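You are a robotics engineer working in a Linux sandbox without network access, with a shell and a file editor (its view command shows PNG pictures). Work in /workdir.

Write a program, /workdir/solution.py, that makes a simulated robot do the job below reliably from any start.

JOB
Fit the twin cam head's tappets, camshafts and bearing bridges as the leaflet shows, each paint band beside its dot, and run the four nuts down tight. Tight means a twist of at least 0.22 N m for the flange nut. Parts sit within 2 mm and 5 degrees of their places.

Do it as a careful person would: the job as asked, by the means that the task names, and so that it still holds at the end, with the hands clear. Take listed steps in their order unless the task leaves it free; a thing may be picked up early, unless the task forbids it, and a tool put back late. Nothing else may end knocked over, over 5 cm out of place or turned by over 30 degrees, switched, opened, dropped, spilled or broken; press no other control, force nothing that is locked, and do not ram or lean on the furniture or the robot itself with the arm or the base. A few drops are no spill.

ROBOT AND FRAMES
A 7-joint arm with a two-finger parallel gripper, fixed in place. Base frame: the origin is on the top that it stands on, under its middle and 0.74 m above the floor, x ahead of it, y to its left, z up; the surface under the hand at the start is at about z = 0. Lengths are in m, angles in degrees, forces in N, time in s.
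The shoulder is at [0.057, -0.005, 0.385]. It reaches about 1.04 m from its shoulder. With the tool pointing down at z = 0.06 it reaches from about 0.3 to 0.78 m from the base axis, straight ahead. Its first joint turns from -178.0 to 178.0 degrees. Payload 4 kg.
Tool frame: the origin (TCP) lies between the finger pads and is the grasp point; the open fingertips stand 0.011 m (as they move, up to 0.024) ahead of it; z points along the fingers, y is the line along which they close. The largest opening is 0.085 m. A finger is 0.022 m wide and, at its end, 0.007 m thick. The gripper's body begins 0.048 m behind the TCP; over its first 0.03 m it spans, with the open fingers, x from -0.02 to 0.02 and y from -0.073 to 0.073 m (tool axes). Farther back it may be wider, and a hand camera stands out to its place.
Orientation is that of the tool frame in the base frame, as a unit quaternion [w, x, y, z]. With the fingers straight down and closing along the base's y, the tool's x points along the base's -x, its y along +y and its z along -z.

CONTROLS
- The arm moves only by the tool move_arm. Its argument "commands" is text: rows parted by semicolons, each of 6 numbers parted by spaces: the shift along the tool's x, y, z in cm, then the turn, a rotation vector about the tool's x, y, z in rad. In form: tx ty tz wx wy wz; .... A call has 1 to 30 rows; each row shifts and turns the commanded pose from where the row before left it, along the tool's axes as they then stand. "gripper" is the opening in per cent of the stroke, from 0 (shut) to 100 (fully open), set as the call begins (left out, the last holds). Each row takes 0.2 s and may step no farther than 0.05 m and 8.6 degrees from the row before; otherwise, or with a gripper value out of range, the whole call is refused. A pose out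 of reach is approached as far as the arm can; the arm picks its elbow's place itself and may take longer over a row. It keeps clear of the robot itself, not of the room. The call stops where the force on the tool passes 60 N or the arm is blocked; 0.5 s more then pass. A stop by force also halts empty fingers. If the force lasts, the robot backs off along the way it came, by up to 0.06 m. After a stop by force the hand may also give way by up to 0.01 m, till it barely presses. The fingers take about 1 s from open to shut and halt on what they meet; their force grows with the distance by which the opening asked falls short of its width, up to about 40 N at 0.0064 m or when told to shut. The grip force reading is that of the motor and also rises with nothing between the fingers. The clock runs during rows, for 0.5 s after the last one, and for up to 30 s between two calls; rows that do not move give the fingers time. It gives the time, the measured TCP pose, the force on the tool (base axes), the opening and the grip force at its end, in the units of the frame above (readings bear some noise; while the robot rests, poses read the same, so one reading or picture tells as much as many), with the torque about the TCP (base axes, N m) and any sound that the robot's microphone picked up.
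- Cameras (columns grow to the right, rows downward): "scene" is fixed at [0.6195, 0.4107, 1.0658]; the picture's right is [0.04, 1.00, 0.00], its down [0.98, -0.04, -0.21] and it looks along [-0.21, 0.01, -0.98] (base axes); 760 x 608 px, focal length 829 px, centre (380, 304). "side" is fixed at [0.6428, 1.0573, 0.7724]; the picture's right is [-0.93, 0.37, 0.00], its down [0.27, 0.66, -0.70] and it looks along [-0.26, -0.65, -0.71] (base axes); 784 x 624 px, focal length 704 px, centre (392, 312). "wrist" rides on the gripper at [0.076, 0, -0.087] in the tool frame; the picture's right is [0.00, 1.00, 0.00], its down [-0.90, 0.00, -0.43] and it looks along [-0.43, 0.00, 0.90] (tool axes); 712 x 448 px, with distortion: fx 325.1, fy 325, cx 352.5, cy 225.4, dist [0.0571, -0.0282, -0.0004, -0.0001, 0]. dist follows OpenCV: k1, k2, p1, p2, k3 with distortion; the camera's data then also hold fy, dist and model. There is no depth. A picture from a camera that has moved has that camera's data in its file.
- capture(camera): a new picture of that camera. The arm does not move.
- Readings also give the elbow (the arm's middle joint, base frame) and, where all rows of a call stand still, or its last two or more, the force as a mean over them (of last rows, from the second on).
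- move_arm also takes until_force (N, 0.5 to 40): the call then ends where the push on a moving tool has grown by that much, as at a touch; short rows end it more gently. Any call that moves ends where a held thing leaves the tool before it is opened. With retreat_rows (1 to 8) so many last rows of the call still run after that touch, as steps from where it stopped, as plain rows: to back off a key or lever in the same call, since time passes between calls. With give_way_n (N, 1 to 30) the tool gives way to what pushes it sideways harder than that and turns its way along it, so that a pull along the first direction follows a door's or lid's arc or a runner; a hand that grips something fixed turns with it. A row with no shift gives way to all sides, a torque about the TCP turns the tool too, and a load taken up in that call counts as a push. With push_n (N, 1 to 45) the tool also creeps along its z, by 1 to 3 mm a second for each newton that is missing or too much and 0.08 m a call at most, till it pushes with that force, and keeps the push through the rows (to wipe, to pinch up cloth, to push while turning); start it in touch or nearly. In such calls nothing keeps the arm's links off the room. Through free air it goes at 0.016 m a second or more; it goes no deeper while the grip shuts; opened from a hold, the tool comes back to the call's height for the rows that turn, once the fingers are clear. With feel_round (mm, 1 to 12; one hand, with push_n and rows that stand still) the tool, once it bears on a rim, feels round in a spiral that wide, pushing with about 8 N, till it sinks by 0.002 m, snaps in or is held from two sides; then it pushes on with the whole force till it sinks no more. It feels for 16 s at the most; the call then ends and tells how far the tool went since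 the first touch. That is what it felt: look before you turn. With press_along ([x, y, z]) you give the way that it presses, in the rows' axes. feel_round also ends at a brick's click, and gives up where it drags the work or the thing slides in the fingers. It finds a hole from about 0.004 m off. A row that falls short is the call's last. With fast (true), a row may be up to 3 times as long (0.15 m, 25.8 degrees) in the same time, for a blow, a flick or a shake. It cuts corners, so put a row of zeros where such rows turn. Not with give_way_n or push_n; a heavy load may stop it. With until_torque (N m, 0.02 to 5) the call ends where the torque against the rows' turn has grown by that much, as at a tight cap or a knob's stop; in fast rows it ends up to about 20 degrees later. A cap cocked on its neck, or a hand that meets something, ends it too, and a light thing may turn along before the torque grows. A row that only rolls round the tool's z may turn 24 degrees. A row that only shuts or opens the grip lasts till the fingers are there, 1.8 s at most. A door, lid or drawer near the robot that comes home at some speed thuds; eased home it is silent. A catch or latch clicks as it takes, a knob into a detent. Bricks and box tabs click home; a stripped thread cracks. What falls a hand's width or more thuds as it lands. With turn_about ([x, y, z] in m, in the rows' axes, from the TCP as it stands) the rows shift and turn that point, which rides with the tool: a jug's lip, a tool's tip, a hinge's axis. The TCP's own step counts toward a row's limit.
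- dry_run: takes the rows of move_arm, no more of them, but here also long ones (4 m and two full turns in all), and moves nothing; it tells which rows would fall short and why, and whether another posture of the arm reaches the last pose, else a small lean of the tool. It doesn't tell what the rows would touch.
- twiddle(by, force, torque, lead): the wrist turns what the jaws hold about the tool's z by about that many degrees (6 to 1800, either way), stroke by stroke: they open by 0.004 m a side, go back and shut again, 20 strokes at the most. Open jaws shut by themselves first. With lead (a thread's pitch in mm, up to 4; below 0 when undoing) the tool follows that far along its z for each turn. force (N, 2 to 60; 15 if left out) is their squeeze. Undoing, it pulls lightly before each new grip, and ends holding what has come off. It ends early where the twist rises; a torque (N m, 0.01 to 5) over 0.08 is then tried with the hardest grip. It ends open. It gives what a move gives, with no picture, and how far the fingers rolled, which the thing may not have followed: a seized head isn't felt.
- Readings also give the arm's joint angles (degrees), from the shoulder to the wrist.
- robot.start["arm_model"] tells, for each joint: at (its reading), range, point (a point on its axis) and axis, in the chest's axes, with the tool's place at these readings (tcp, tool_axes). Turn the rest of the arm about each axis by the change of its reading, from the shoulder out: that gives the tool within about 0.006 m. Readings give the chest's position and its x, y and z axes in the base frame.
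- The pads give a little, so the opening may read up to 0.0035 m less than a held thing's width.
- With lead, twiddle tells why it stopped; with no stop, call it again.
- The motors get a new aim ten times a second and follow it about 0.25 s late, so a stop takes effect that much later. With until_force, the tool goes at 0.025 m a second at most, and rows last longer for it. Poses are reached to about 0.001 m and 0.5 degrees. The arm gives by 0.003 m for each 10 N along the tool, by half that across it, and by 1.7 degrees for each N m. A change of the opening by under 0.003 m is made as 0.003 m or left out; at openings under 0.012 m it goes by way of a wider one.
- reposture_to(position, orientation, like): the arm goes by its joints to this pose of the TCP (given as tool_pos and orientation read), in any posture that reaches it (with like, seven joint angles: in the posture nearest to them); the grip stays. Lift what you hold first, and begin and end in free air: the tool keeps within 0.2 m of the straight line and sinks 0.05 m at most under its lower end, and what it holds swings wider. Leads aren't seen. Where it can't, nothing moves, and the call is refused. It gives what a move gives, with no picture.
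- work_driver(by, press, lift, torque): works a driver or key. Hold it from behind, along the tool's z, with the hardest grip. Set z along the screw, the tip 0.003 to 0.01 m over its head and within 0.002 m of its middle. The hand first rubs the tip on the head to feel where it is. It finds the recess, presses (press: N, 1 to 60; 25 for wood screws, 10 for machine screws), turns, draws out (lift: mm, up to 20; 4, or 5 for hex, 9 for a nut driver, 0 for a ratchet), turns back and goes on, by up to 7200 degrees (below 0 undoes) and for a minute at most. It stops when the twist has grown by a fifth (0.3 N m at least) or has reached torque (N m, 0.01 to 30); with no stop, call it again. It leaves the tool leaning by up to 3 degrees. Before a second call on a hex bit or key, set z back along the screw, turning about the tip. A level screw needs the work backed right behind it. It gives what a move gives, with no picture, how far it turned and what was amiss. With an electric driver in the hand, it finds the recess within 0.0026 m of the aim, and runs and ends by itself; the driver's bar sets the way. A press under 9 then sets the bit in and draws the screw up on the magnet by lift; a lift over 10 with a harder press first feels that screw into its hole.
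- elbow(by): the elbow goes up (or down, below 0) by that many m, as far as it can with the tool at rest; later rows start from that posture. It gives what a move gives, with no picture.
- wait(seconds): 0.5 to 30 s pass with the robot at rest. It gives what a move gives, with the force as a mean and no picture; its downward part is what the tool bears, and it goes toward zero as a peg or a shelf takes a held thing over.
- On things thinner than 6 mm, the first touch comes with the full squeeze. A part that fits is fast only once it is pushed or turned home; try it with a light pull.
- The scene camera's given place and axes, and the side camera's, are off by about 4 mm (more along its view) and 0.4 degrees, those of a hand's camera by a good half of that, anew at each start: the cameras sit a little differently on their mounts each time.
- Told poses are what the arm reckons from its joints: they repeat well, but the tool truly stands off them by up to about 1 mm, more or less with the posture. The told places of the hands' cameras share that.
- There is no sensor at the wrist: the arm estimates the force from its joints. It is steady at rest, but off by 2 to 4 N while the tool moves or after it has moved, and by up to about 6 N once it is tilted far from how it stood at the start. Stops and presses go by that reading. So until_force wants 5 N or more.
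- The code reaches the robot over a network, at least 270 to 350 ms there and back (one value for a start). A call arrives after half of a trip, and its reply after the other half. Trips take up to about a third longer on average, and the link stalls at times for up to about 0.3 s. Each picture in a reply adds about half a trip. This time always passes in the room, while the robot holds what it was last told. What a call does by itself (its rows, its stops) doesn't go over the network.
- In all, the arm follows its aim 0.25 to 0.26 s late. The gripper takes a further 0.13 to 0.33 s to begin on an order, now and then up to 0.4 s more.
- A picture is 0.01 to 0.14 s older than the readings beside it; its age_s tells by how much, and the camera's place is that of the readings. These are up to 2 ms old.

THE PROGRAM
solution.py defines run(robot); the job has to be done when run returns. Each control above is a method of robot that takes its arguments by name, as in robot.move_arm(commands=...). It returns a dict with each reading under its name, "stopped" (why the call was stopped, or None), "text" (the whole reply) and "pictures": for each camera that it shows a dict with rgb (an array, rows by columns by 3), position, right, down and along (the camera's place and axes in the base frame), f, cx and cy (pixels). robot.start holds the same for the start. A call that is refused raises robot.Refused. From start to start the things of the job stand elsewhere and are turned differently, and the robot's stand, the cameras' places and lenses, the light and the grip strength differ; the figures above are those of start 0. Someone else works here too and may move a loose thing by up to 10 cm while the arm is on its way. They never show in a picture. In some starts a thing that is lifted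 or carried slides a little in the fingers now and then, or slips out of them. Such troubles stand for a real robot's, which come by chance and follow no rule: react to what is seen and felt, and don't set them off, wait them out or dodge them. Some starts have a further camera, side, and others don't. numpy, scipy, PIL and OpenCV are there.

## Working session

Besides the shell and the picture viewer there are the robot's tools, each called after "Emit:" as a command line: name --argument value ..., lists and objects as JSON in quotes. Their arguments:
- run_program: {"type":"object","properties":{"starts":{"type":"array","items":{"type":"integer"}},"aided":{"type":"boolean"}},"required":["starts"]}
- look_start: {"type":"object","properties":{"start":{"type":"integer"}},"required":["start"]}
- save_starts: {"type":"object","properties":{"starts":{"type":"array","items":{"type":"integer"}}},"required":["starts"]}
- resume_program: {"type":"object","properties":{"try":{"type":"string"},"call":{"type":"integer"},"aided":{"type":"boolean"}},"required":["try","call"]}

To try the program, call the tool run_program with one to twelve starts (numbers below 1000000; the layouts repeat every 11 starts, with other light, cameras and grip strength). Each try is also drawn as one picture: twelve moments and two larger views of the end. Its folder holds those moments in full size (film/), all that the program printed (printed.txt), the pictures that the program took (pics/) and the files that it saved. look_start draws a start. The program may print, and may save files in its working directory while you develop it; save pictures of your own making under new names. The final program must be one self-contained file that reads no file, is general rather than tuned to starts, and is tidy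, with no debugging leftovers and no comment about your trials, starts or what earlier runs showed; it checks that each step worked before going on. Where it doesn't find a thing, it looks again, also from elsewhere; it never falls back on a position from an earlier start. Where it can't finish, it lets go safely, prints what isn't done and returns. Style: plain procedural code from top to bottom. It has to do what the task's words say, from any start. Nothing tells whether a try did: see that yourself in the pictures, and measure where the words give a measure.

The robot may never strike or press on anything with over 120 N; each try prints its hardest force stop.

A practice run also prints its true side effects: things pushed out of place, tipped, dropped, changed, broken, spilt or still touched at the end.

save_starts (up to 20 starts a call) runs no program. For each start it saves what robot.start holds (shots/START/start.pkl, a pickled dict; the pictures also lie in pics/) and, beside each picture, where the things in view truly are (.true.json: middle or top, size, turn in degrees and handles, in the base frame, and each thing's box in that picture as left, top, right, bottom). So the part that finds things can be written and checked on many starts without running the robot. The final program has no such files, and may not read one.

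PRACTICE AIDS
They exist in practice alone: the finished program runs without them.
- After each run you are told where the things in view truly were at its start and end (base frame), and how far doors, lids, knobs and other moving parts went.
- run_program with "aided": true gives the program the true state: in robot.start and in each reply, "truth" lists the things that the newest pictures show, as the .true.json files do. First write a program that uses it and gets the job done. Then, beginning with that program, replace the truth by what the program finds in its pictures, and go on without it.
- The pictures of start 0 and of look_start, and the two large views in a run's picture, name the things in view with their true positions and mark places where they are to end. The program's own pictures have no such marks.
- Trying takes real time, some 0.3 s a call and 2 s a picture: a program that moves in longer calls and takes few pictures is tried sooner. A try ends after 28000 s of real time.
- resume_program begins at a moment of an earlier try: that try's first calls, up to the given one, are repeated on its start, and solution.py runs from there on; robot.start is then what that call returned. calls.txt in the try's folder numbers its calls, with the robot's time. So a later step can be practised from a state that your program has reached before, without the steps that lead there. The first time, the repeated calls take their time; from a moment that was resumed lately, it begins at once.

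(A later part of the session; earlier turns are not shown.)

```bash
cd /workdir && sed -n 1,520p solution.py
```

```text
"""Fit the twin cam head's tappets, camshafts, bearing bridges and nuts.

The head and the parts are found by fitting their outlines to the edges in the hand camera's pictures.
Each part is fitted in the leaflet's order and checked. One that slips or has been moved is sought,
stood upright and fitted. The fingers run the nuts down, a wrist's turn at a time.

Lengths are in metres and angles in radians. A pose is a pair (position, 3 x 3 axes).
"""
from collections import namedtuple
from contextlib import suppress
from itertools import islice, product
from types import SimpleNamespace

import cv2
import numpy as np
from scipy.ndimage import gaussian_filter1d, minimum_filter
from scipy.spatial.transform import Rotation

DEG = np.pi / 180
UP = np.array([0.0, 0.0, 1.0])
EYE = np.eye(3)
ORIGIN = np.zeros(3), EYE

# The arm and the hand.
SHOULDER = np.array([0.06, 0.0, 0.385])
WRIST_TO_TCP = 0.3095
WRIST_REACH = (0.255, 0.722)
CAMERA = np.array([0.0756, 0.0, -0.0859])
STROKE = 0.0852
ROLL = 170 * DEG
RELEASE = 0.0045
TRAVEL = 0.17
TALLEST = 0.13

# The head, in its own frame: the blue dot lies towards +y and the sprockets go towards +x.
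FACE = 0.062
BORES = (-0.075, -0.0342, 0.0342, 0.075)
CAM_LINE = 0.028
SADDLE = 0.086
PEDESTAL = 0.1025
STUD_LINE = 0.0473
STUD_TOP = 0.115
TAPPET_TOP = 0.070
BRIDGE_TOP = 0.104
NUT_HEIGHT = 0.008
NUT_TOP = BRIDGE_TOP + NUT_HEIGHT
LEAD_IN = 0.003
PITCH = 0.00125
TIGHT = 0.22
FIRM_GRIP = 33

# The parts. The origin is the middle of the top face, or of a camshaft's paint band, and x runs
# along a part, so that the jaws close along y. rest: the origin's height on a tray; bite: how far
# the fingertips reach below the origin; play: what the jaws open beyond the width; entry: how far
# the part slides in to its place; short: how much of that it does by its own weight, since the
# fingers are in the way; slack: how much sooner yet it may be let go.
Part = namedtuple('Part', 'shape tray width height rest bite play entry short slack')
PARTS = {
    'inlet tappet': Part('tappet', 'blue', 0.028, 0.024, 0.029, 0.017, 0.009, 0.016, 0.010, 0.002),
    'exhaust tappet': Part('tappet', 'blue', 0.024, 0.024, 0.029, 0.017, 0.009, 0.016, 0.010, 0.002),
    'inlet camshaft': Part('camshaft', 'green', 0.020, 0.0, 0.032, 0.020, 0.008, 0.014, 0.0, 0.0025),
    'exhaust camshaft': Part('camshaft', 'green', 0.020, 0.0, 0.032, 0.020, 0.008, 0.014, 0.0, 0.0025),
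    'bridge': Part('bridge', 'green', 0.016, 0.018, 0.023, 0.015, 0.006, 0.029, 0.007, 0.003),
    'nut': Part('nut', 'blue', 0.013, NUT_HEIGHT, 0.019, 0.0052, 0.008, 0.003, 0.0, 0.0009),
}
FLANGE = 0.0174
TRAY_FLOOR = 0.005
TRAY_RIM = 0.013
CELL = 0.005

# Where on a pad a part may be held: how far along the tool's x from its middle, and from its tip.
PAD_SPOTS = [(along / 1000, depth / 1000) for along in (0, -2.5, 2.5, -5, 5) for depth in (2.2, 3.5, 6, 10, 15)]

arm = SimpleNamespace()
world = SimpleNamespace()


# ---------------------------------------------------------------- geometry

def vec(*values):
    return np.array(values, float)


def norm(v):
    return np.linalg.norm(v, axis=-1)


def unit(v):
    return v / np.maximum(norm(v), 1e-12)[..., None]


def wrap(angle, period=2 * np.pi):
    return (angle + period / 2) % period - period / 2


def turned(rotation_vector):
    return Rotation.from_rotvec(rotation_vector).as_matrix()


def turn_of(axes):
    return Rotation.from_matrix(axes).as_rotvec()


def spin(yaw):
    return turned(UP * yaw)


def heading(direction):
    return np.arctan2(direction[1], direction[0])


def tilt_of(axes):
    return np.arccos(np.clip(axes[2, 2], -1, 1))


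def around(centre, radius, count=16):
    angles = np.arange(count) * 2 * np.pi / count
    return centre + radius * np.c_[np.cos(angles), np.sin(angles), 0 * angles]


def grid_of(halves, steps):
    ranges = [np.arange(-int(half / step), int(half / step) + 1) * step for half, step in zip(halves, steps)]
    return np.stack(np.meshgrid(*ranges), -1).reshape(-1, 3)


def compose(a, b):
    return a[0] + a[1] @ b[0], a[1] @ b[1]


def inverse(pose):
    return -pose[1].T @ pose[0], pose[1].T


def raised(pose, by):
    return pose[0] + UP * by, pose[1]


def spun(pose, yaw):
    return pose[0], pose[1] @ spin(yaw)


def rolled(pose, angle):
    return pose[0], pose[1] @ turned([angle, 0, 0])


def backed(tool, by):
    """The tool drawn upwards in the plane of its pads, so that they do not rub on what is between them."""
    across = tool[1][:, 1]
    return tool[0] + by * unit(UP - across[2] * across), tool[1]


def at_height(pose, z):
    return raised(pose, z - pose[0][2])


def attitude(yaw, lean=(0.0, 0.0)):
    """Tool axes with the camera's side towards yaw and the fingers down, swung that way and to its left by lean."""
    return spin(yaw) @ turned([lean[1], -lean[0], 0.0]) @ np.diag([1.0, -1.0, -1.0])


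def yaw_and_lean(axes):
    lean = unit(axes[:2, 2]) * tilt_of(-axes)
    yaw = heading(turned([-lean[1], lean[0], 0.0]) @ axes[:, 0])
    return yaw, lean @ spin(yaw)[:2, :2]


def wrist_of(pose):
    return pose[0] - WRIST_TO_TCP * pose[1][:, 2] - SHOULDER


def in_reach(pose):
    return WRIST_REACH[0] < norm(wrist_of(pose)) < WRIST_REACH[1]


def drawn_in(pose):
    """The pose shifted towards the base as far as it takes to bring it within reach."""
    wrist = wrist_of(pose)
    excess = norm(wrist[:2]) - np.sqrt((WRIST_REACH[1] + 0.008) ** 2 - wrist[2] ** 2)
    return pose[0] - max(excess, 0) * unit(wrist * [1, 1, 0]), pose[1]


def alike(pose, other, distance, angle):
    return norm(pose[0] - other[0]) < distance and np.trace(pose[1].T @ other[1]) > 1 + 2 * np.cos(angle)


def roll_of(pose):
    """The tool's yaw counted from the arm's own plane."""
    return wrap(yaw_and_lean(pose[1])[0] - heading(wrist_of(pose)))


def tip_length(gap):
    """How far the fingertips stand ahead of the TCP at this opening."""
    return np.sqrt(0.0571 ** 2 - (gap / 2 - 0.0049) ** 2) - 0.0331


def box(pose, x, y, z):
    """A box with these ranges in the frame of pose, as its own pose and its half sizes."""
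    low, high = np.array([x, y, z], float).T
    return compose(pose, ((low + high) / 2, EYE)), np.abs(high - low) / 2


def corners_of(boxes):
    signs = np.stack(np.meshgrid(*[[-1, 1]] * 3), -1).reshape(-1, 3)
    return np.vstack([centre + (signs * half) @ axes.T for (centre, axes), half in boxes])


def finger_boxes(tool, gap):
    tip, inner = tip_length(gap), gap / 2
    boxes = []
    for side in (-1, 1):
        for half, y, z in ((0.011, (inner, inner + 0.007), (tip - 0.038, tip)),
                           (0.009, (inner + 0.006, inner + 0.0135), (tip - 0.04, tip - 0.006)),
                           (0.014, (inner + 0.002, inner + 0.018), (tip - 0.05, tip - 0.036)),
                           (0.018, (inner + 0.004, inner + 0.033), (tip - 0.062, tip - 0.043)),
                           (0.019, (inner / 2, inner / 2 + 0.052), (-0.06, tip - 0.06))):
            boxes.append(box(tool, (-half, half), side * vec(*y), z))
    return boxes


def gripper_boxes(tool, gap):
    return finger_boxes(tool, gap) + [box(tool, (-0.02, 0.02), (-0.072, 0.072), (-0.1, -0.05))]


def hand_boxes(tool, gap):
    return gripper_boxes(tool, gap) + [
        box(tool, (-0.056, 0.1), (-0.02, 0.02), (-0.17, -0.082)),
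        box(tool, (-0.038, 0.038), (-0.038, 0.038), (-0.3, -0.096))]


def part_boxes(kind, pose):
    shape, half = PARTS[kind].shape, PARTS[kind].width / 2
    if shape == 'tappet':
        return [box(spun(pose, yaw * DEG), (-0.87 * half, 0.87 * half), (-0.5 * half, 0.5 * half), (-0.024, 0))
                for yaw in (0, 60, 120)]
    if shape == 'nut':
        return [box(pose, (-0.008, 0.008), (-0.008, 0.008), (-NUT_HEIGHT, 0))]
    if shape == 'bridge':
        return [box(pose, (-0.056, 0.056), (-half, half), (-0.018, 0))]
    lobes = [box(pose, (x - 0.006, x + 0.006), np.sign(x) * vec(-0.015, 0.022), (-0.015, 0.015)) for x in BORES]
    return lobes + [box(pose, (-0.112, 0.121), (-half, half), (-half, half)),
                    box(pose, (0.121, 0.128), (-0.023, 0.023), (-0.012, 0.012)),
                    box(pose, (0.121, 0.128), (-0.012, 0.012), (-0.0235, 0.0235))]


def hull_of(kind, pose):
    """A part's outermost points."""
    part = PARTS[kind]
    if part.shape == 'tappet':
        rings = [(0, part.width / 2, 24), (-part.height, part.width / 2, 24)]
    elif part.shape == 'nut':
        rings = [(0, 0.007, 24), (-0.0068, FLANGE / 2, 24), (-part.height, FLANGE / 2, 24)]
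    else:
        return corners_of(part_boxes(kind, pose))
    return pose[0] + np.vstack([around(z * UP, radius, count) for z, radius, count in rings]) @ pose[1].T


def lowest_of(kind, pose):
    return hull_of(kind, pose)[:, 2].min()


def middle_of(kind, pose):
    return pose[0] - PARTS[kind].height / 2 * pose[1][:, 2]


def deck_boxes(head):
    """What stands on the head's face: pedestals, studs and the parts fitted so far."""
    boxes = []
    for x in (-PEDESTAL, PEDESTAL):
        boxes.append(box(head, (x - 0.008, x + 0.008), (-0.056, 0.056), (FACE, SADDLE)))
        boxes += [box(head, (x - 0.004, x + 0.004), (y - 0.004, y + 0.004), (SADDLE, STUD_TOP))
                  for y in (-STUD_LINE, STUD_LINE)]
    for kind, place in world.fitted:
        boxes += part_boxes(kind, compose(head, place))
    return boxes


def held_boxes(tool):
    return part_boxes(world.kind, compose(tool, world.held)) if world.held else []


def head_boxes():
    return deck_boxes(world.head) + [box(world.head, (-0.12, 0.12), (-0.065, 0.065), (0, FACE))]


def level_at(point):
    """The height of what a small thing at this point lies on: the head, a tray or the table."""
    for (centre, axes), half in head_boxes()[-1:] + world.pans:
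        if (np.abs((point - centre) @ axes)[:2] < half[:2] - 0.003).all():
            return centre[2] + half[2]
    return 0.0


def surface_points(boxes):
    points = [np.zeros((0, 3))]
    for (centre, axes), half in boxes:
        grid = np.stack(np.meshgrid(*[np.linspace(-1, 1, 2 + int(h / 0.003)) for h in half]), -1).reshape(-1, 3)
        points.append(centre + (grid[np.abs(grid).max(1) == 1] * half) @ axes.T)
    return np.vstack(points)


def clearance(tool, gap, points):
    """The least distance between the hand and the points."""
    local = (points - tool[0]) @ tool[1]
    local = local[(np.abs(local - vec(0.02, 0, -0.13)) < vec(0.11, 0.12, 0.18)).all(1)]
    if not len(local):
        return 0.02
    return min(norm(np.maximum(np.abs(local - centre) - half, 0)).min()
               for (centre, _), half in hand_boxes(ORIGIN, gap))


# ---------------------------------------------------------------- moving

def take_reading(reply):
    w, x, y, z = reply['orientation']
    arm.pose = vec(*reply['tool_pos']) - arm.bias, Rotation.from_quat([x, y, z, w]).as_matrix()
    arm.gap, arm.joints, arm.reply = reply['finger_gap'], vec(*reply['joint angles']) * DEG, reply
    return reply


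def reset_aim():
    """Rows start from the commanded pose, which is not told: begin estimating it anew."""
    arm.aim = arm.pose
    arm.doubt = np.diag([0.0015] * 3 + [0.3 * DEG] * 3) ** 2


def refine_aim():
    """One Kalman step of the commanded pose from the pose at which the tool stands in free air."""
    miss = np.r_[arm.pose[0] - arm.aim[0], turn_of(arm.pose[1] @ arm.aim[1].T)]
    if norm(miss[:3]) > 0.006 or norm(miss[3:]) > 2 * DEG:
        reset_aim()
        return
    noise = np.diag([0.0003] * 3 + [0.15 * DEG] * 3) ** 2
    gain = arm.doubt @ np.linalg.inv(arm.doubt + noise)
    step = gain @ miss
    arm.aim = arm.aim[0] + step[:3], turned(step[3:]) @ arm.aim[1]
    arm.doubt = arm.doubt - gain @ arm.doubt + np.diag([0.00018] * 3 + [0.02 * DEG] * 3) ** 2


def wrist_roll():
    """The roll of the commanded pose; the last joint tells which way round the wrist is wound."""
    return arm.joints[6] + wrap(roll_of(arm.aim) - arm.joints[6])


def path_through(goals, step, turn):
    """Poses from the commanded pose through the goals; the wrist turns the way its joint allows."""
    here, roll, poses = arm.aim, wrist_roll(), []
    for goal in goals:
        (yaw, lean), (_, new_lean) = yaw_and_lean(here[1]), yaw_and_lean(goal[1])
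        new_roll = roll + wrap(roll_of(goal) - roll)
        if abs(new_roll) > 185 * DEG and abs(new_roll) > abs(roll) + 5 * DEG:
            new_roll = wrap(new_roll)
        sweep = new_roll - roll + wrap(heading(wrist_of(goal)) - heading(wrist_of(here)))
        count = int(max(norm(goal[0] - here[0]) / step, np.hypot(sweep, norm(new_lean - lean)) / turn)) + 1
        shares = list(np.arange(1, count + 1) / count)
        if 0.012 < norm(goal[0] - here[0]) / count < 0.05:
            shares.insert(-1, 1 - 0.2 / count)
        poses += [drawn_in((here[0] + s * (goal[0] - here[0]), attitude(yaw + s * sweep, lean + s * (new_lean - lean))))
                  for s in shares]
        here, roll = goal, new_roll
    return poses


def rows_of(poses):
    rows = []
    for a, b in zip([arm.aim] + poses, poses):
        shift, axes = compose(inverse(a), b)
        rows.append(' '.join('%.6f' % v for v in np.r_[100 * shift, turn_of(axes)]))
    return '; '.join(rows)


def feasible(*goals):
    rows = rows_of(path_through(goals, 0.5, 70 * DEG))
    return 'would fall short' not in arm.robot.dry_run(commands=rows)['text']


def follow(poses, gap=None, **options):
    """Run the rows through these poses. Returns why the arm stopped early, or None."""
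    if gap is not None:
        options['gripper'] = float(np.clip(100 * gap / STROKE, 0, 100))
    for first in range(0, len(poses), 30):
        start, batch = arm.aim, poses[first:first + 30]
        reply = take_reading(arm.robot.move_arm(commands=rows_of(batch), **options))
        options.pop('gripper', None)
        arm.aim = batch[-1]
        way = arm.aim[0] - start[0]
        drift = np.eye(6)
        drift[:3, 3:] = np.cross(way, EYE)
        arm.doubt = drift @ arm.doubt @ drift.T
        if 'until_force' in options and reply['stopped'] and 'as was asked' in reply['stopped']:
            line = unit(way)
            arm.aim = start[0] + line * ((arm.pose[0] - start[0]) @ line), arm.aim[1]
            arm.doubt[:3, :3] += np.outer(line, line) * 0.0015 ** 2 + EYE * 0.0003 ** 2
            return reply['stopped']
        if reply['stopped'] or 'out of reach' in reply['text']:
            reset_aim()
            return reply['stopped'] or 'out of reach'
        if 'push_n' in options or norm(arm.pose[0] - arm.aim[0]) > 0.012:
            reset_aim()
    return None


def move(*goals, step=0.04, **options):
    return follow(path_through(goals, step, 8 * DEG), **options)


def lower_to(goal, force=7):
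    """Go to the goal slowly, up to the first touch. Returns the height that is left."""
    move(goal, step=0.004, until_force=force)
    return arm.pose[0][2] - goal[0][2]


def hover_over(goal):
    """Sink to a little above the goal, unless something is in the way, and see how far the aim has drifted."""
    if lower_to(raised(goal, 0.02), 14) < 0.005:
        refine_aim()


def feel_in():
    """Rub what is held round on the rim that it bears on, till it sinks in."""
    follow([arm.aim] * 2, push_n=10, feel_round=3, press_along=list(-arm.aim[1][2]))


def set_jaws(gap):
    follow([arm.aim], gap=gap)


def roll_by(angle, lift, **options):
    """Shift up or down by lift, then turn about the tool's own axis, anticlockwise from above."""
    start, count = raised(arm.aim, lift), int(abs(angle) / (15 * DEG)) + 1
    return follow([spun(start, -angle * k / count) for k in range(count + 1)], **options)


def safe_height(axes):
    """The height from which the hand, turned this way, and what it holds are clear of everything on the table."""
    hanging = -lowest_of(world.kind, compose((0 * UP, axes), world.held)) if world.held else 0.0
    return max(TRAVEL, TALLEST + hanging) + 0.04 * (tilt_of(-axes) > 32 * DEG)


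def aloft(pose):
    return at_height(pose, max(pose[0][2], safe_height(pose[1])))


def open_wide():
    """Rise clear of everything and open the jaws, so that they hide little."""
    if arm.gap < STROKE - 0.002:
        move(aloft(arm.aim))
        set_jaws(STROKE)


def lift_elbow():
    """Bring the elbow back up if it has swung far out to one side."""
    line = unit(wrist_of(arm.pose))
    side = unit(np.cross(UP, line))
    elbow = arm.reply['elbow'] - SHOULDER
    if np.arctan2(abs(elbow @ side), elbow @ np.cross(line, side)) > 55 * DEG:
        take_reading(arm.robot.elbow(by=0.3))
        reset_aim()


def unflip_wrist():
    """Bring the wrist back if it has flipped over, which halves the turn that it has left either way."""
    if abs(arm.joints[4]) < 110 * DEG or arm.joints[5] > 0:
        return
    goal = arm.aim
    move(at_height(goal, max(goal[0][2], 0.32)))
    like = np.r_[arm.joints[:4], wrap(arm.joints[4:] * [1, -1, 1] + [np.pi, 0, np.pi])] / DEG
    with suppress(arm.robot.Refused):
        take_reading(arm.robot.reposture_to(position=arm.reply['tool_pos'], orientation=arm.reply['orientation'],
                                            like=like.tolist()))
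        reset_aim()
    move(goal)


def travel(goal):
    """Straight up and across above everything, to the goal. Tells whether the hand got there."""
    height = max(safe_height(arm.aim[1]), safe_height(goal[1]))
    rise = [at_height(arm.aim, height)] if arm.aim[0][2] < height - 0.005 else []
    if move(*rise, goal) or norm(arm.pose[0] - goal[0]) > 0.01:
        return False
    if not world.held:
        lift_elbow()
        unflip_wrist()
    return True


def venture(goal):
    """Straight up to the goal's height, then slowly into unknown room, and back at a touch. Tells if it got there."""
    start = at_height(arm.aim, goal[0][2])
    travel(start)
    stopped = move(goal, until_force=15)
    if stopped:
        move(start)
    return not stopped


# ---------------------------------------------------------------- seeing

def told_pose(picture):
    u, _, v = np.linalg.svd(np.array([picture['right'], picture['down'], picture['along']], float).T)
    return vec(*picture['position']), u @ v


def camera_of(picture, on_hand):
    cam = SimpleNamespace(
        image=picture['rgb'].astype(np.float32), told=told_pose(picture),
        focus=vec(picture['f'], picture.get('fy', picture['f'])), centre=vec(picture['cx'], picture['cy']),
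        dist=picture.get('dist', np.zeros(5)), on_hand=on_hand, tool=arm.pose, before=None)
    if on_hand:
        cam.image *= world.balance
        cam.image = masked(cam, gripper_boxes(arm.pose, arm.gap), 0.0015)
    return cam


def snapshot(name='wrist'):
    """A new picture. The hand camera's told place is also the steadiest reading of the tool's pose."""
    picture = arm.robot.capture(camera=name)['pictures'][name]
    if name == 'wrist':
        pose = compose(told_pose(picture), inverse(arm.camera))
        arm.bias += 0.15 * (arm.pose[0] - pose[0])
        arm.pose = pose
```

```bash
cd /workdir && ls runs | tail -15; cat dev/ev.sh; d=$(ls -d runs/037*86* | head -1); echo $d; ls $d; sed -n 425,500p $d/log.txt | cut -c1-220
```

```text
036_start74
036_start75
036_start76
037_start73
037_start77
037_start78
037_start79
037_start80
037_start81
037_start82
037_start83
037_start84
037_start85
037_start86
037_start87
#!/bin/bash
# notable events per run
for f in runs/$1*/log.txt; do echo "== $f"; grep -nE "pick  False|insert  False|left the tool|heard|seated  False|inspect  False|set_aside  None|plan_aside  None|run_down  (None|False)|feel_in|find_nut  None|UNFLIP|head_in  None|> find_part|> set_aside|passed its limit|blocked|out of reach|elbow.*stop" $f | sed -E 's/ +/ /g; s/e\[[^]]*\] //; s/\{kind=//' | cut -c1-${W:-170}; done
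runs/037_start86
calls.txt
film
film.png
log.txt
pics
printed.txt
replies.pkl
solution.py
states.pkl
    < lower_to  0.0002841
  < insert  True
  #199 t345.8 1r <[481.5  30.8  91.7] y4.2 l[-0.1  6.2]> e[0.5 0.6 0.3] F[-0.6 -0.2  0.5] T0.01 g23.7/0 j7 4 gap=0.0241 
  #200 t347.1 2r <[482.2  26.6 131.8] y4.1 l[-0.   6.3]> e[0.9 0.7 0.6] F[-0.1  0.8  0.2] T-0.10 g23.7/0 j7 4  
  > secure ('inlet camshaft', (array([0. , 0. , 0.1]), array([[1., 0., 0.],
       [0., 1., 0.],
       [0., 0., 1.]]))) 0.086
    > seated inlet camshaft <[ 0. 28. 86.] y0.0>
      #201 pic wrist settle[-0.1 -0.3 -0.4] e[0.4 0.2 0.1]
      < fit track_head {head <[475.9   2.2   0. ] y4.9> n142 s0.80 m0.68 d[-0.1 -0.   0. ] [-0.  0. -0.]}
      < fit height_over {inlet camshaft <[473.6  30.3  86. ] y4.9> n98 s0.77 m0.61 d[0.1 0.1 0. ] [ 0.  0. -0.]}
      < height_over  1.973e-05
    < seated  True
  < secure  None
< fit_part  True
> fit_part exhaust camshaft
  < step_at  None
  #202 t349.0 1r <[481.8  26.5 131.2] y4.2 l[-0.1  6.2]> e[ 0.1  0.4 -0. ] F[-0.1  0.8  0.2] T-0.11 g27.6/0 j7 4 gap=0.028 
  < plan_for  {grip=<[ 8.  -0.2  4.6] y0.0 l[0. 3.]> take=<[238.7 220.6  32. ] y137.1> put=<[  0. -28.  86.] y0.0>}
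  > pick {exhaust camshaft <[238.7 220.6  32. ] y137.1> n152 s0.81 m0.50 d[-0.4  2.   0. ] [-0.   0.   1.1]} {grip=<[ 8.  -0.2  4.6] y0.0 l[0. 3.]> take=<[238.7 220.6  32. ] y137.1> put=<[  0. -28.  86.] y0.0>}
    #205 t355.0 20r <[233. 226. 170.] y137.2 l[0.  3.1]> e[-0.1 -0.3  0. ] F[-0.4  1.   0.8] T-0.10 g27.6/0 j7 47  
    #206 pic wrist settle[0.2 0.1 0.1] e[ 0.1 -0.1  0. ]
    < fit pick {exhaust camshaft <[238.5 219.6  32. ] y135.5> n129 s0.69 m0.50 d[-0.5  0.9 -0. ] [ 0.   0.  -1.6]}
    #207 t357.3 4r <[234.7 226.6  84.2] y135.4 l[-0.2  3.3]> e[-0.  -0.6 -0.3] F[-0.1  0.5  0.3] T-0.04 g27.6/0 j7 31  
    #208 pic wrist settle[-0.5  0.2  0.3] e[-0.2 -0.2  0. ]
    < fit pick {exhaust camshaft <[238.4 219.5  32.4] y135.5> n230 s0.64 m0.51 d[-0.1  0.1  0.4] [-0.   0.   0.1]}
  < pick  False
  > find_part exhaust camshaft [238.7 220.6   0. ]
    > find_head
      #209 t361.6 14r <[475.4  -0.7 246.2] y83.5 l[0.2 0. ]> e[-0.1  0.2 -0.4] F[-0.1  1.1  0.7] T-0.01 g27.6/0 j7 65  
      #210 pic wrist settle[0.2 0.2 0.4] e[0.  0.2 0. ]
      < head_in  <[476.3   3.2   0. ] y5.0>
    < find_head  True
    > survey [(array([ 0.7, -0.2,  0. ]), 0.33, ['inlet tappet', 'exhaust tappet', 'nut'], np.float64(1.1275705556914595)) (array([0.5, 0. , 0. ]), 0.44, [], np.float64(0.7852375367816604)) (array([0.2, 0.2, 0. ]), 0.33,
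      #211 t365.5 1r <[475.8  -0.7 246.7] y83.7 l[ 0.  -0.2]> e[0.2 0.  0.1] F[0.  1.3 1. ] T-0.01 g27.6/0 j7 65  
      #212 t367.6 1r <[475.8  -0.7 246.7] y83.7 l[ 0.  -0.2]> e[0.2 0.  0.1] F[0.  1.2 1. ] T-0.01 g85.3/0 j7 65 gap=0.0852 
      #213 t370.3 9r <[ 681.8 -207.9  252.4] y45.4 l[0.2 0.2]> e[-0.3 -0.  -0.5] F[-1.  -0.1  2. ] T-0.01 g85.3/0 j7 57  
      #214 pic wrist settle[-0.1  0.2  0.3] e[-0.2  0.1 -0.1]
      < parts_in  [{nut <[ 770.7 -216.7   19. ] y54.8> n79 s0.94 m0.72 d[-0.2 -0.4 -0. ] [ 0.  -0.   0.8]} {nut <[ 649.  -128.1   19. ] y53.6> n78 s0.94 m0.72 d[-0.3 -0.2  0. ] [-0.  -0.  -0.4]} {nut <[ 730.2 -187.    19
      #215 t373.8 9r <[502.8  30.  359.3] y45.5 l[ 0.2 -0.1]> e[-0.3  0.1  0.2] F[-0.3  0.5  0.3] T-0.03 g85.3/0 j7 32  
      #216 pic wrist settle[ 0.2 -0.4 -0.7] e[-0.  -0.1 -0.3]
      #217 t377.5 11r <[224.8 243.5 253.6] y45.5 l[ 0.1 -0. ]> e[-0.5  0.2  0.7] F[0.1 1.3 0.2] T0.03 g85.3/0 j7 -24  
      #218 pic wrist settle[ 0.1  0.1 -0. ] e[-0.2  0.2  0.2]
      < parts_in  [{exhaust camshaft <[238.6 221.   32. ] y137.7> n148 s0.79 m0.52 d[-0.4  1.5  0. ] [ 0.  -0.  -0.3]}]
      < parts_in  [{bridge <[315.9 251.2  23. ] y138.8> n108 s1.00 m0.86 d[-0.1  0.2  0. ] [ 0.  0. -0.]} {bridge <[293.4 225.6  23. ] y138.8> n108 s1.00 m0.86 d[-0.2 -0.   0. ] [ 0.   0.  -0.4]}]
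      #219 t383.6 21r <[209.8 232.2 253.7] y-153.8 l[0.4 0. ]> e[0.2 0.2 0.8] F[-0.4 -0.1  0. ] T-0.04 g85.3/0 j7 101  
      #220 pic wrist settle[-0.1 -0.3 -0. ] e[ 0.  -0.   0.4]
      < parts_in  [{exhaust camshaft <[238.9 220.   32. ] y134.4> n139 s0.74 m0.43 d[-0.2 -2.4  0. ] [-0.   0.   0.4]}]
      < parts_in  [{bridge <[293.5 225.   23. ] y-41.2> n108 s1.00 m0.84 d[0.1 0.1 0. ] [ 0.  -0.  -0.4]} {bridge <[316.  250.6  23. ] y-41.3> n108 s1.00 m0.83 d[0.3 0.1 0. ] [ 0.  -0.   0.3]}]
      #222 t395.1 43r <[448.9 -24.7 360.5] y-135.0 tilt180 to0> e[-0.5 -0.1  1.4] F[-0.8  0.9  0.3] T-0.01 g85.3/0 j7 -134  
      #223 pic wrist settle[-0.1 -0.2  0.4] e[-0.2 -0.1  0.8]
      #224 t398.6 9r <[ 668.6 -222.3  253.2] y-134.8 l[0.  0.1]> e[ 0.4 -0.5  0.4] F[0.  1.1 0.1] T-0.04 g85.3/0 j7 -118  
      #225 pic wrist settle[-0.5  0.1 -0.2] e[-0.  -0.2  0.1]
      < parts_in  [{nut <[ 770.5 -216.4   19. ] y53.7> n80 s1.00 m0.76 d[-0.4  0.1  0. ] [ 0.  -0.  -0.3]} {nut <[ 730.  -186.9   19. ] y54.7> n81 s1.00 m0.75 d[-0.6  0.2  0. ] [ 0.  -0.   0.7]} {nut <[ 689.4 -157.3   19
    < survey  [pic214 pic216 pic218 pic220]
    > inspect exhaust camshaft [238.6 221.   32. ]
      #227 t404.4 16r <[245.1 164.6 172.1] y-83.8 l[-0.2 -0.1]> e[0.5 0.1 2.1] F[ 0.4  1.8 -0.1] T0.11 g85.3/0 j7 -146  
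      #228 t405.8 1r <[245.2 165.2 159.8] y-83.8 l[-0.2 -0.2]> e[0.6 0.7 1.7] F[-1.1  1.   0.3] T0.06 g85.3/0 j7 -148 until_force=12 
      #229 pic wrist settle[ 0.2 -0.1 -0.1] e[0.4 0.1 0.6]
      #231 t410.3 13r <[295.4 227.6 170.8] y6.3 l[0.  0.2]> e[0.3 0.7 0.8] F[-0.9  0.7 -0.7] T-0.01 g85.3/0 j7 -81  
      #232 t411.6 1r <[295.4 226.7 158.7] y6.1 l[-0.1  0.2]> e[ 0.3 -0.2  0.6] F[-1.   1.1  1.1] T0.11 g85.3/0 j7 -83 until_force=12 
      #233 pic wrist settle[ 0.   0.2 -0.1] e[ 0.2 -0.1  0.2]
      #235 t416.2 13r <[232.2 277.4 170.8] y96.0 tilt180 to0> e[-0.4 -0.2  0.8] F[-0.7 -0.2  1. ] T-0.06 g85.3/0 j7 -22  
      #236 t417.6 1r <[231.9 278.2 158.5] y95.9 tilt180 to0> e[-0.7  0.6  0.4] F[-0.3  0.4  1.5] T0.10 g85.3/0 j7 -24 until_force=12 
      #237 pic wrist settle[-0.1  0.1  0.2] e[-0.4  0.4  0.3]
      #239 t422.0 13r <[182.5 214.8 170.3] y-174.0 l[-0.1 -0.2]> e[ 0.5 -0.2  0.3] F[-0.7  1.5  0.9] T0.00 g85.3/0 j7 45  
      #240 elbow [400.   42.  629.9] -> [176.  106.  775.1] tool moved [ 0.   0.5 -0.2] j7 102 t position: [0.0001, 0.0001, 0.3849] chest axes: [[1.0, 0.0, 0.0], [0.0, 1.0, 0.0], [0.0, 0.0, 1.0]]
      #241 t427.2 2r <[182.  215.  158.3] y-174.2 l[0.1 0.3]> e[-0.   0.   0.2] F[0.4 0.1 0.9] T0.02 g85.3/0 j7 100 until_force=12 
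      #242 pic wrist settle[-0.2 -0.1 -0.2] e[-0. -0. -0.]
      < lying_at  {score=0.8231 edges=0.5793 hue=0.6096 pose=<[238.2 220.6  33.3] y139.5 tilt2 to-40>}
      < fit right_way_round {exhaust camshaft <[238.3 220.4  33.3] y138.6 tilt1 to47> n1579 s0.94 m0.52 d[-0.2  0.1  0.1] [12.8  1.7 -0.9]}
      < right_way_round  <[238.3 220.4  33.3] y138.6 tilt1 to47>
      < at_rest  <[238.3 220.4  33.3] y138.6 tilt1 to47>
    < inspect  True
  < find_part  None
  < step_at  None
```

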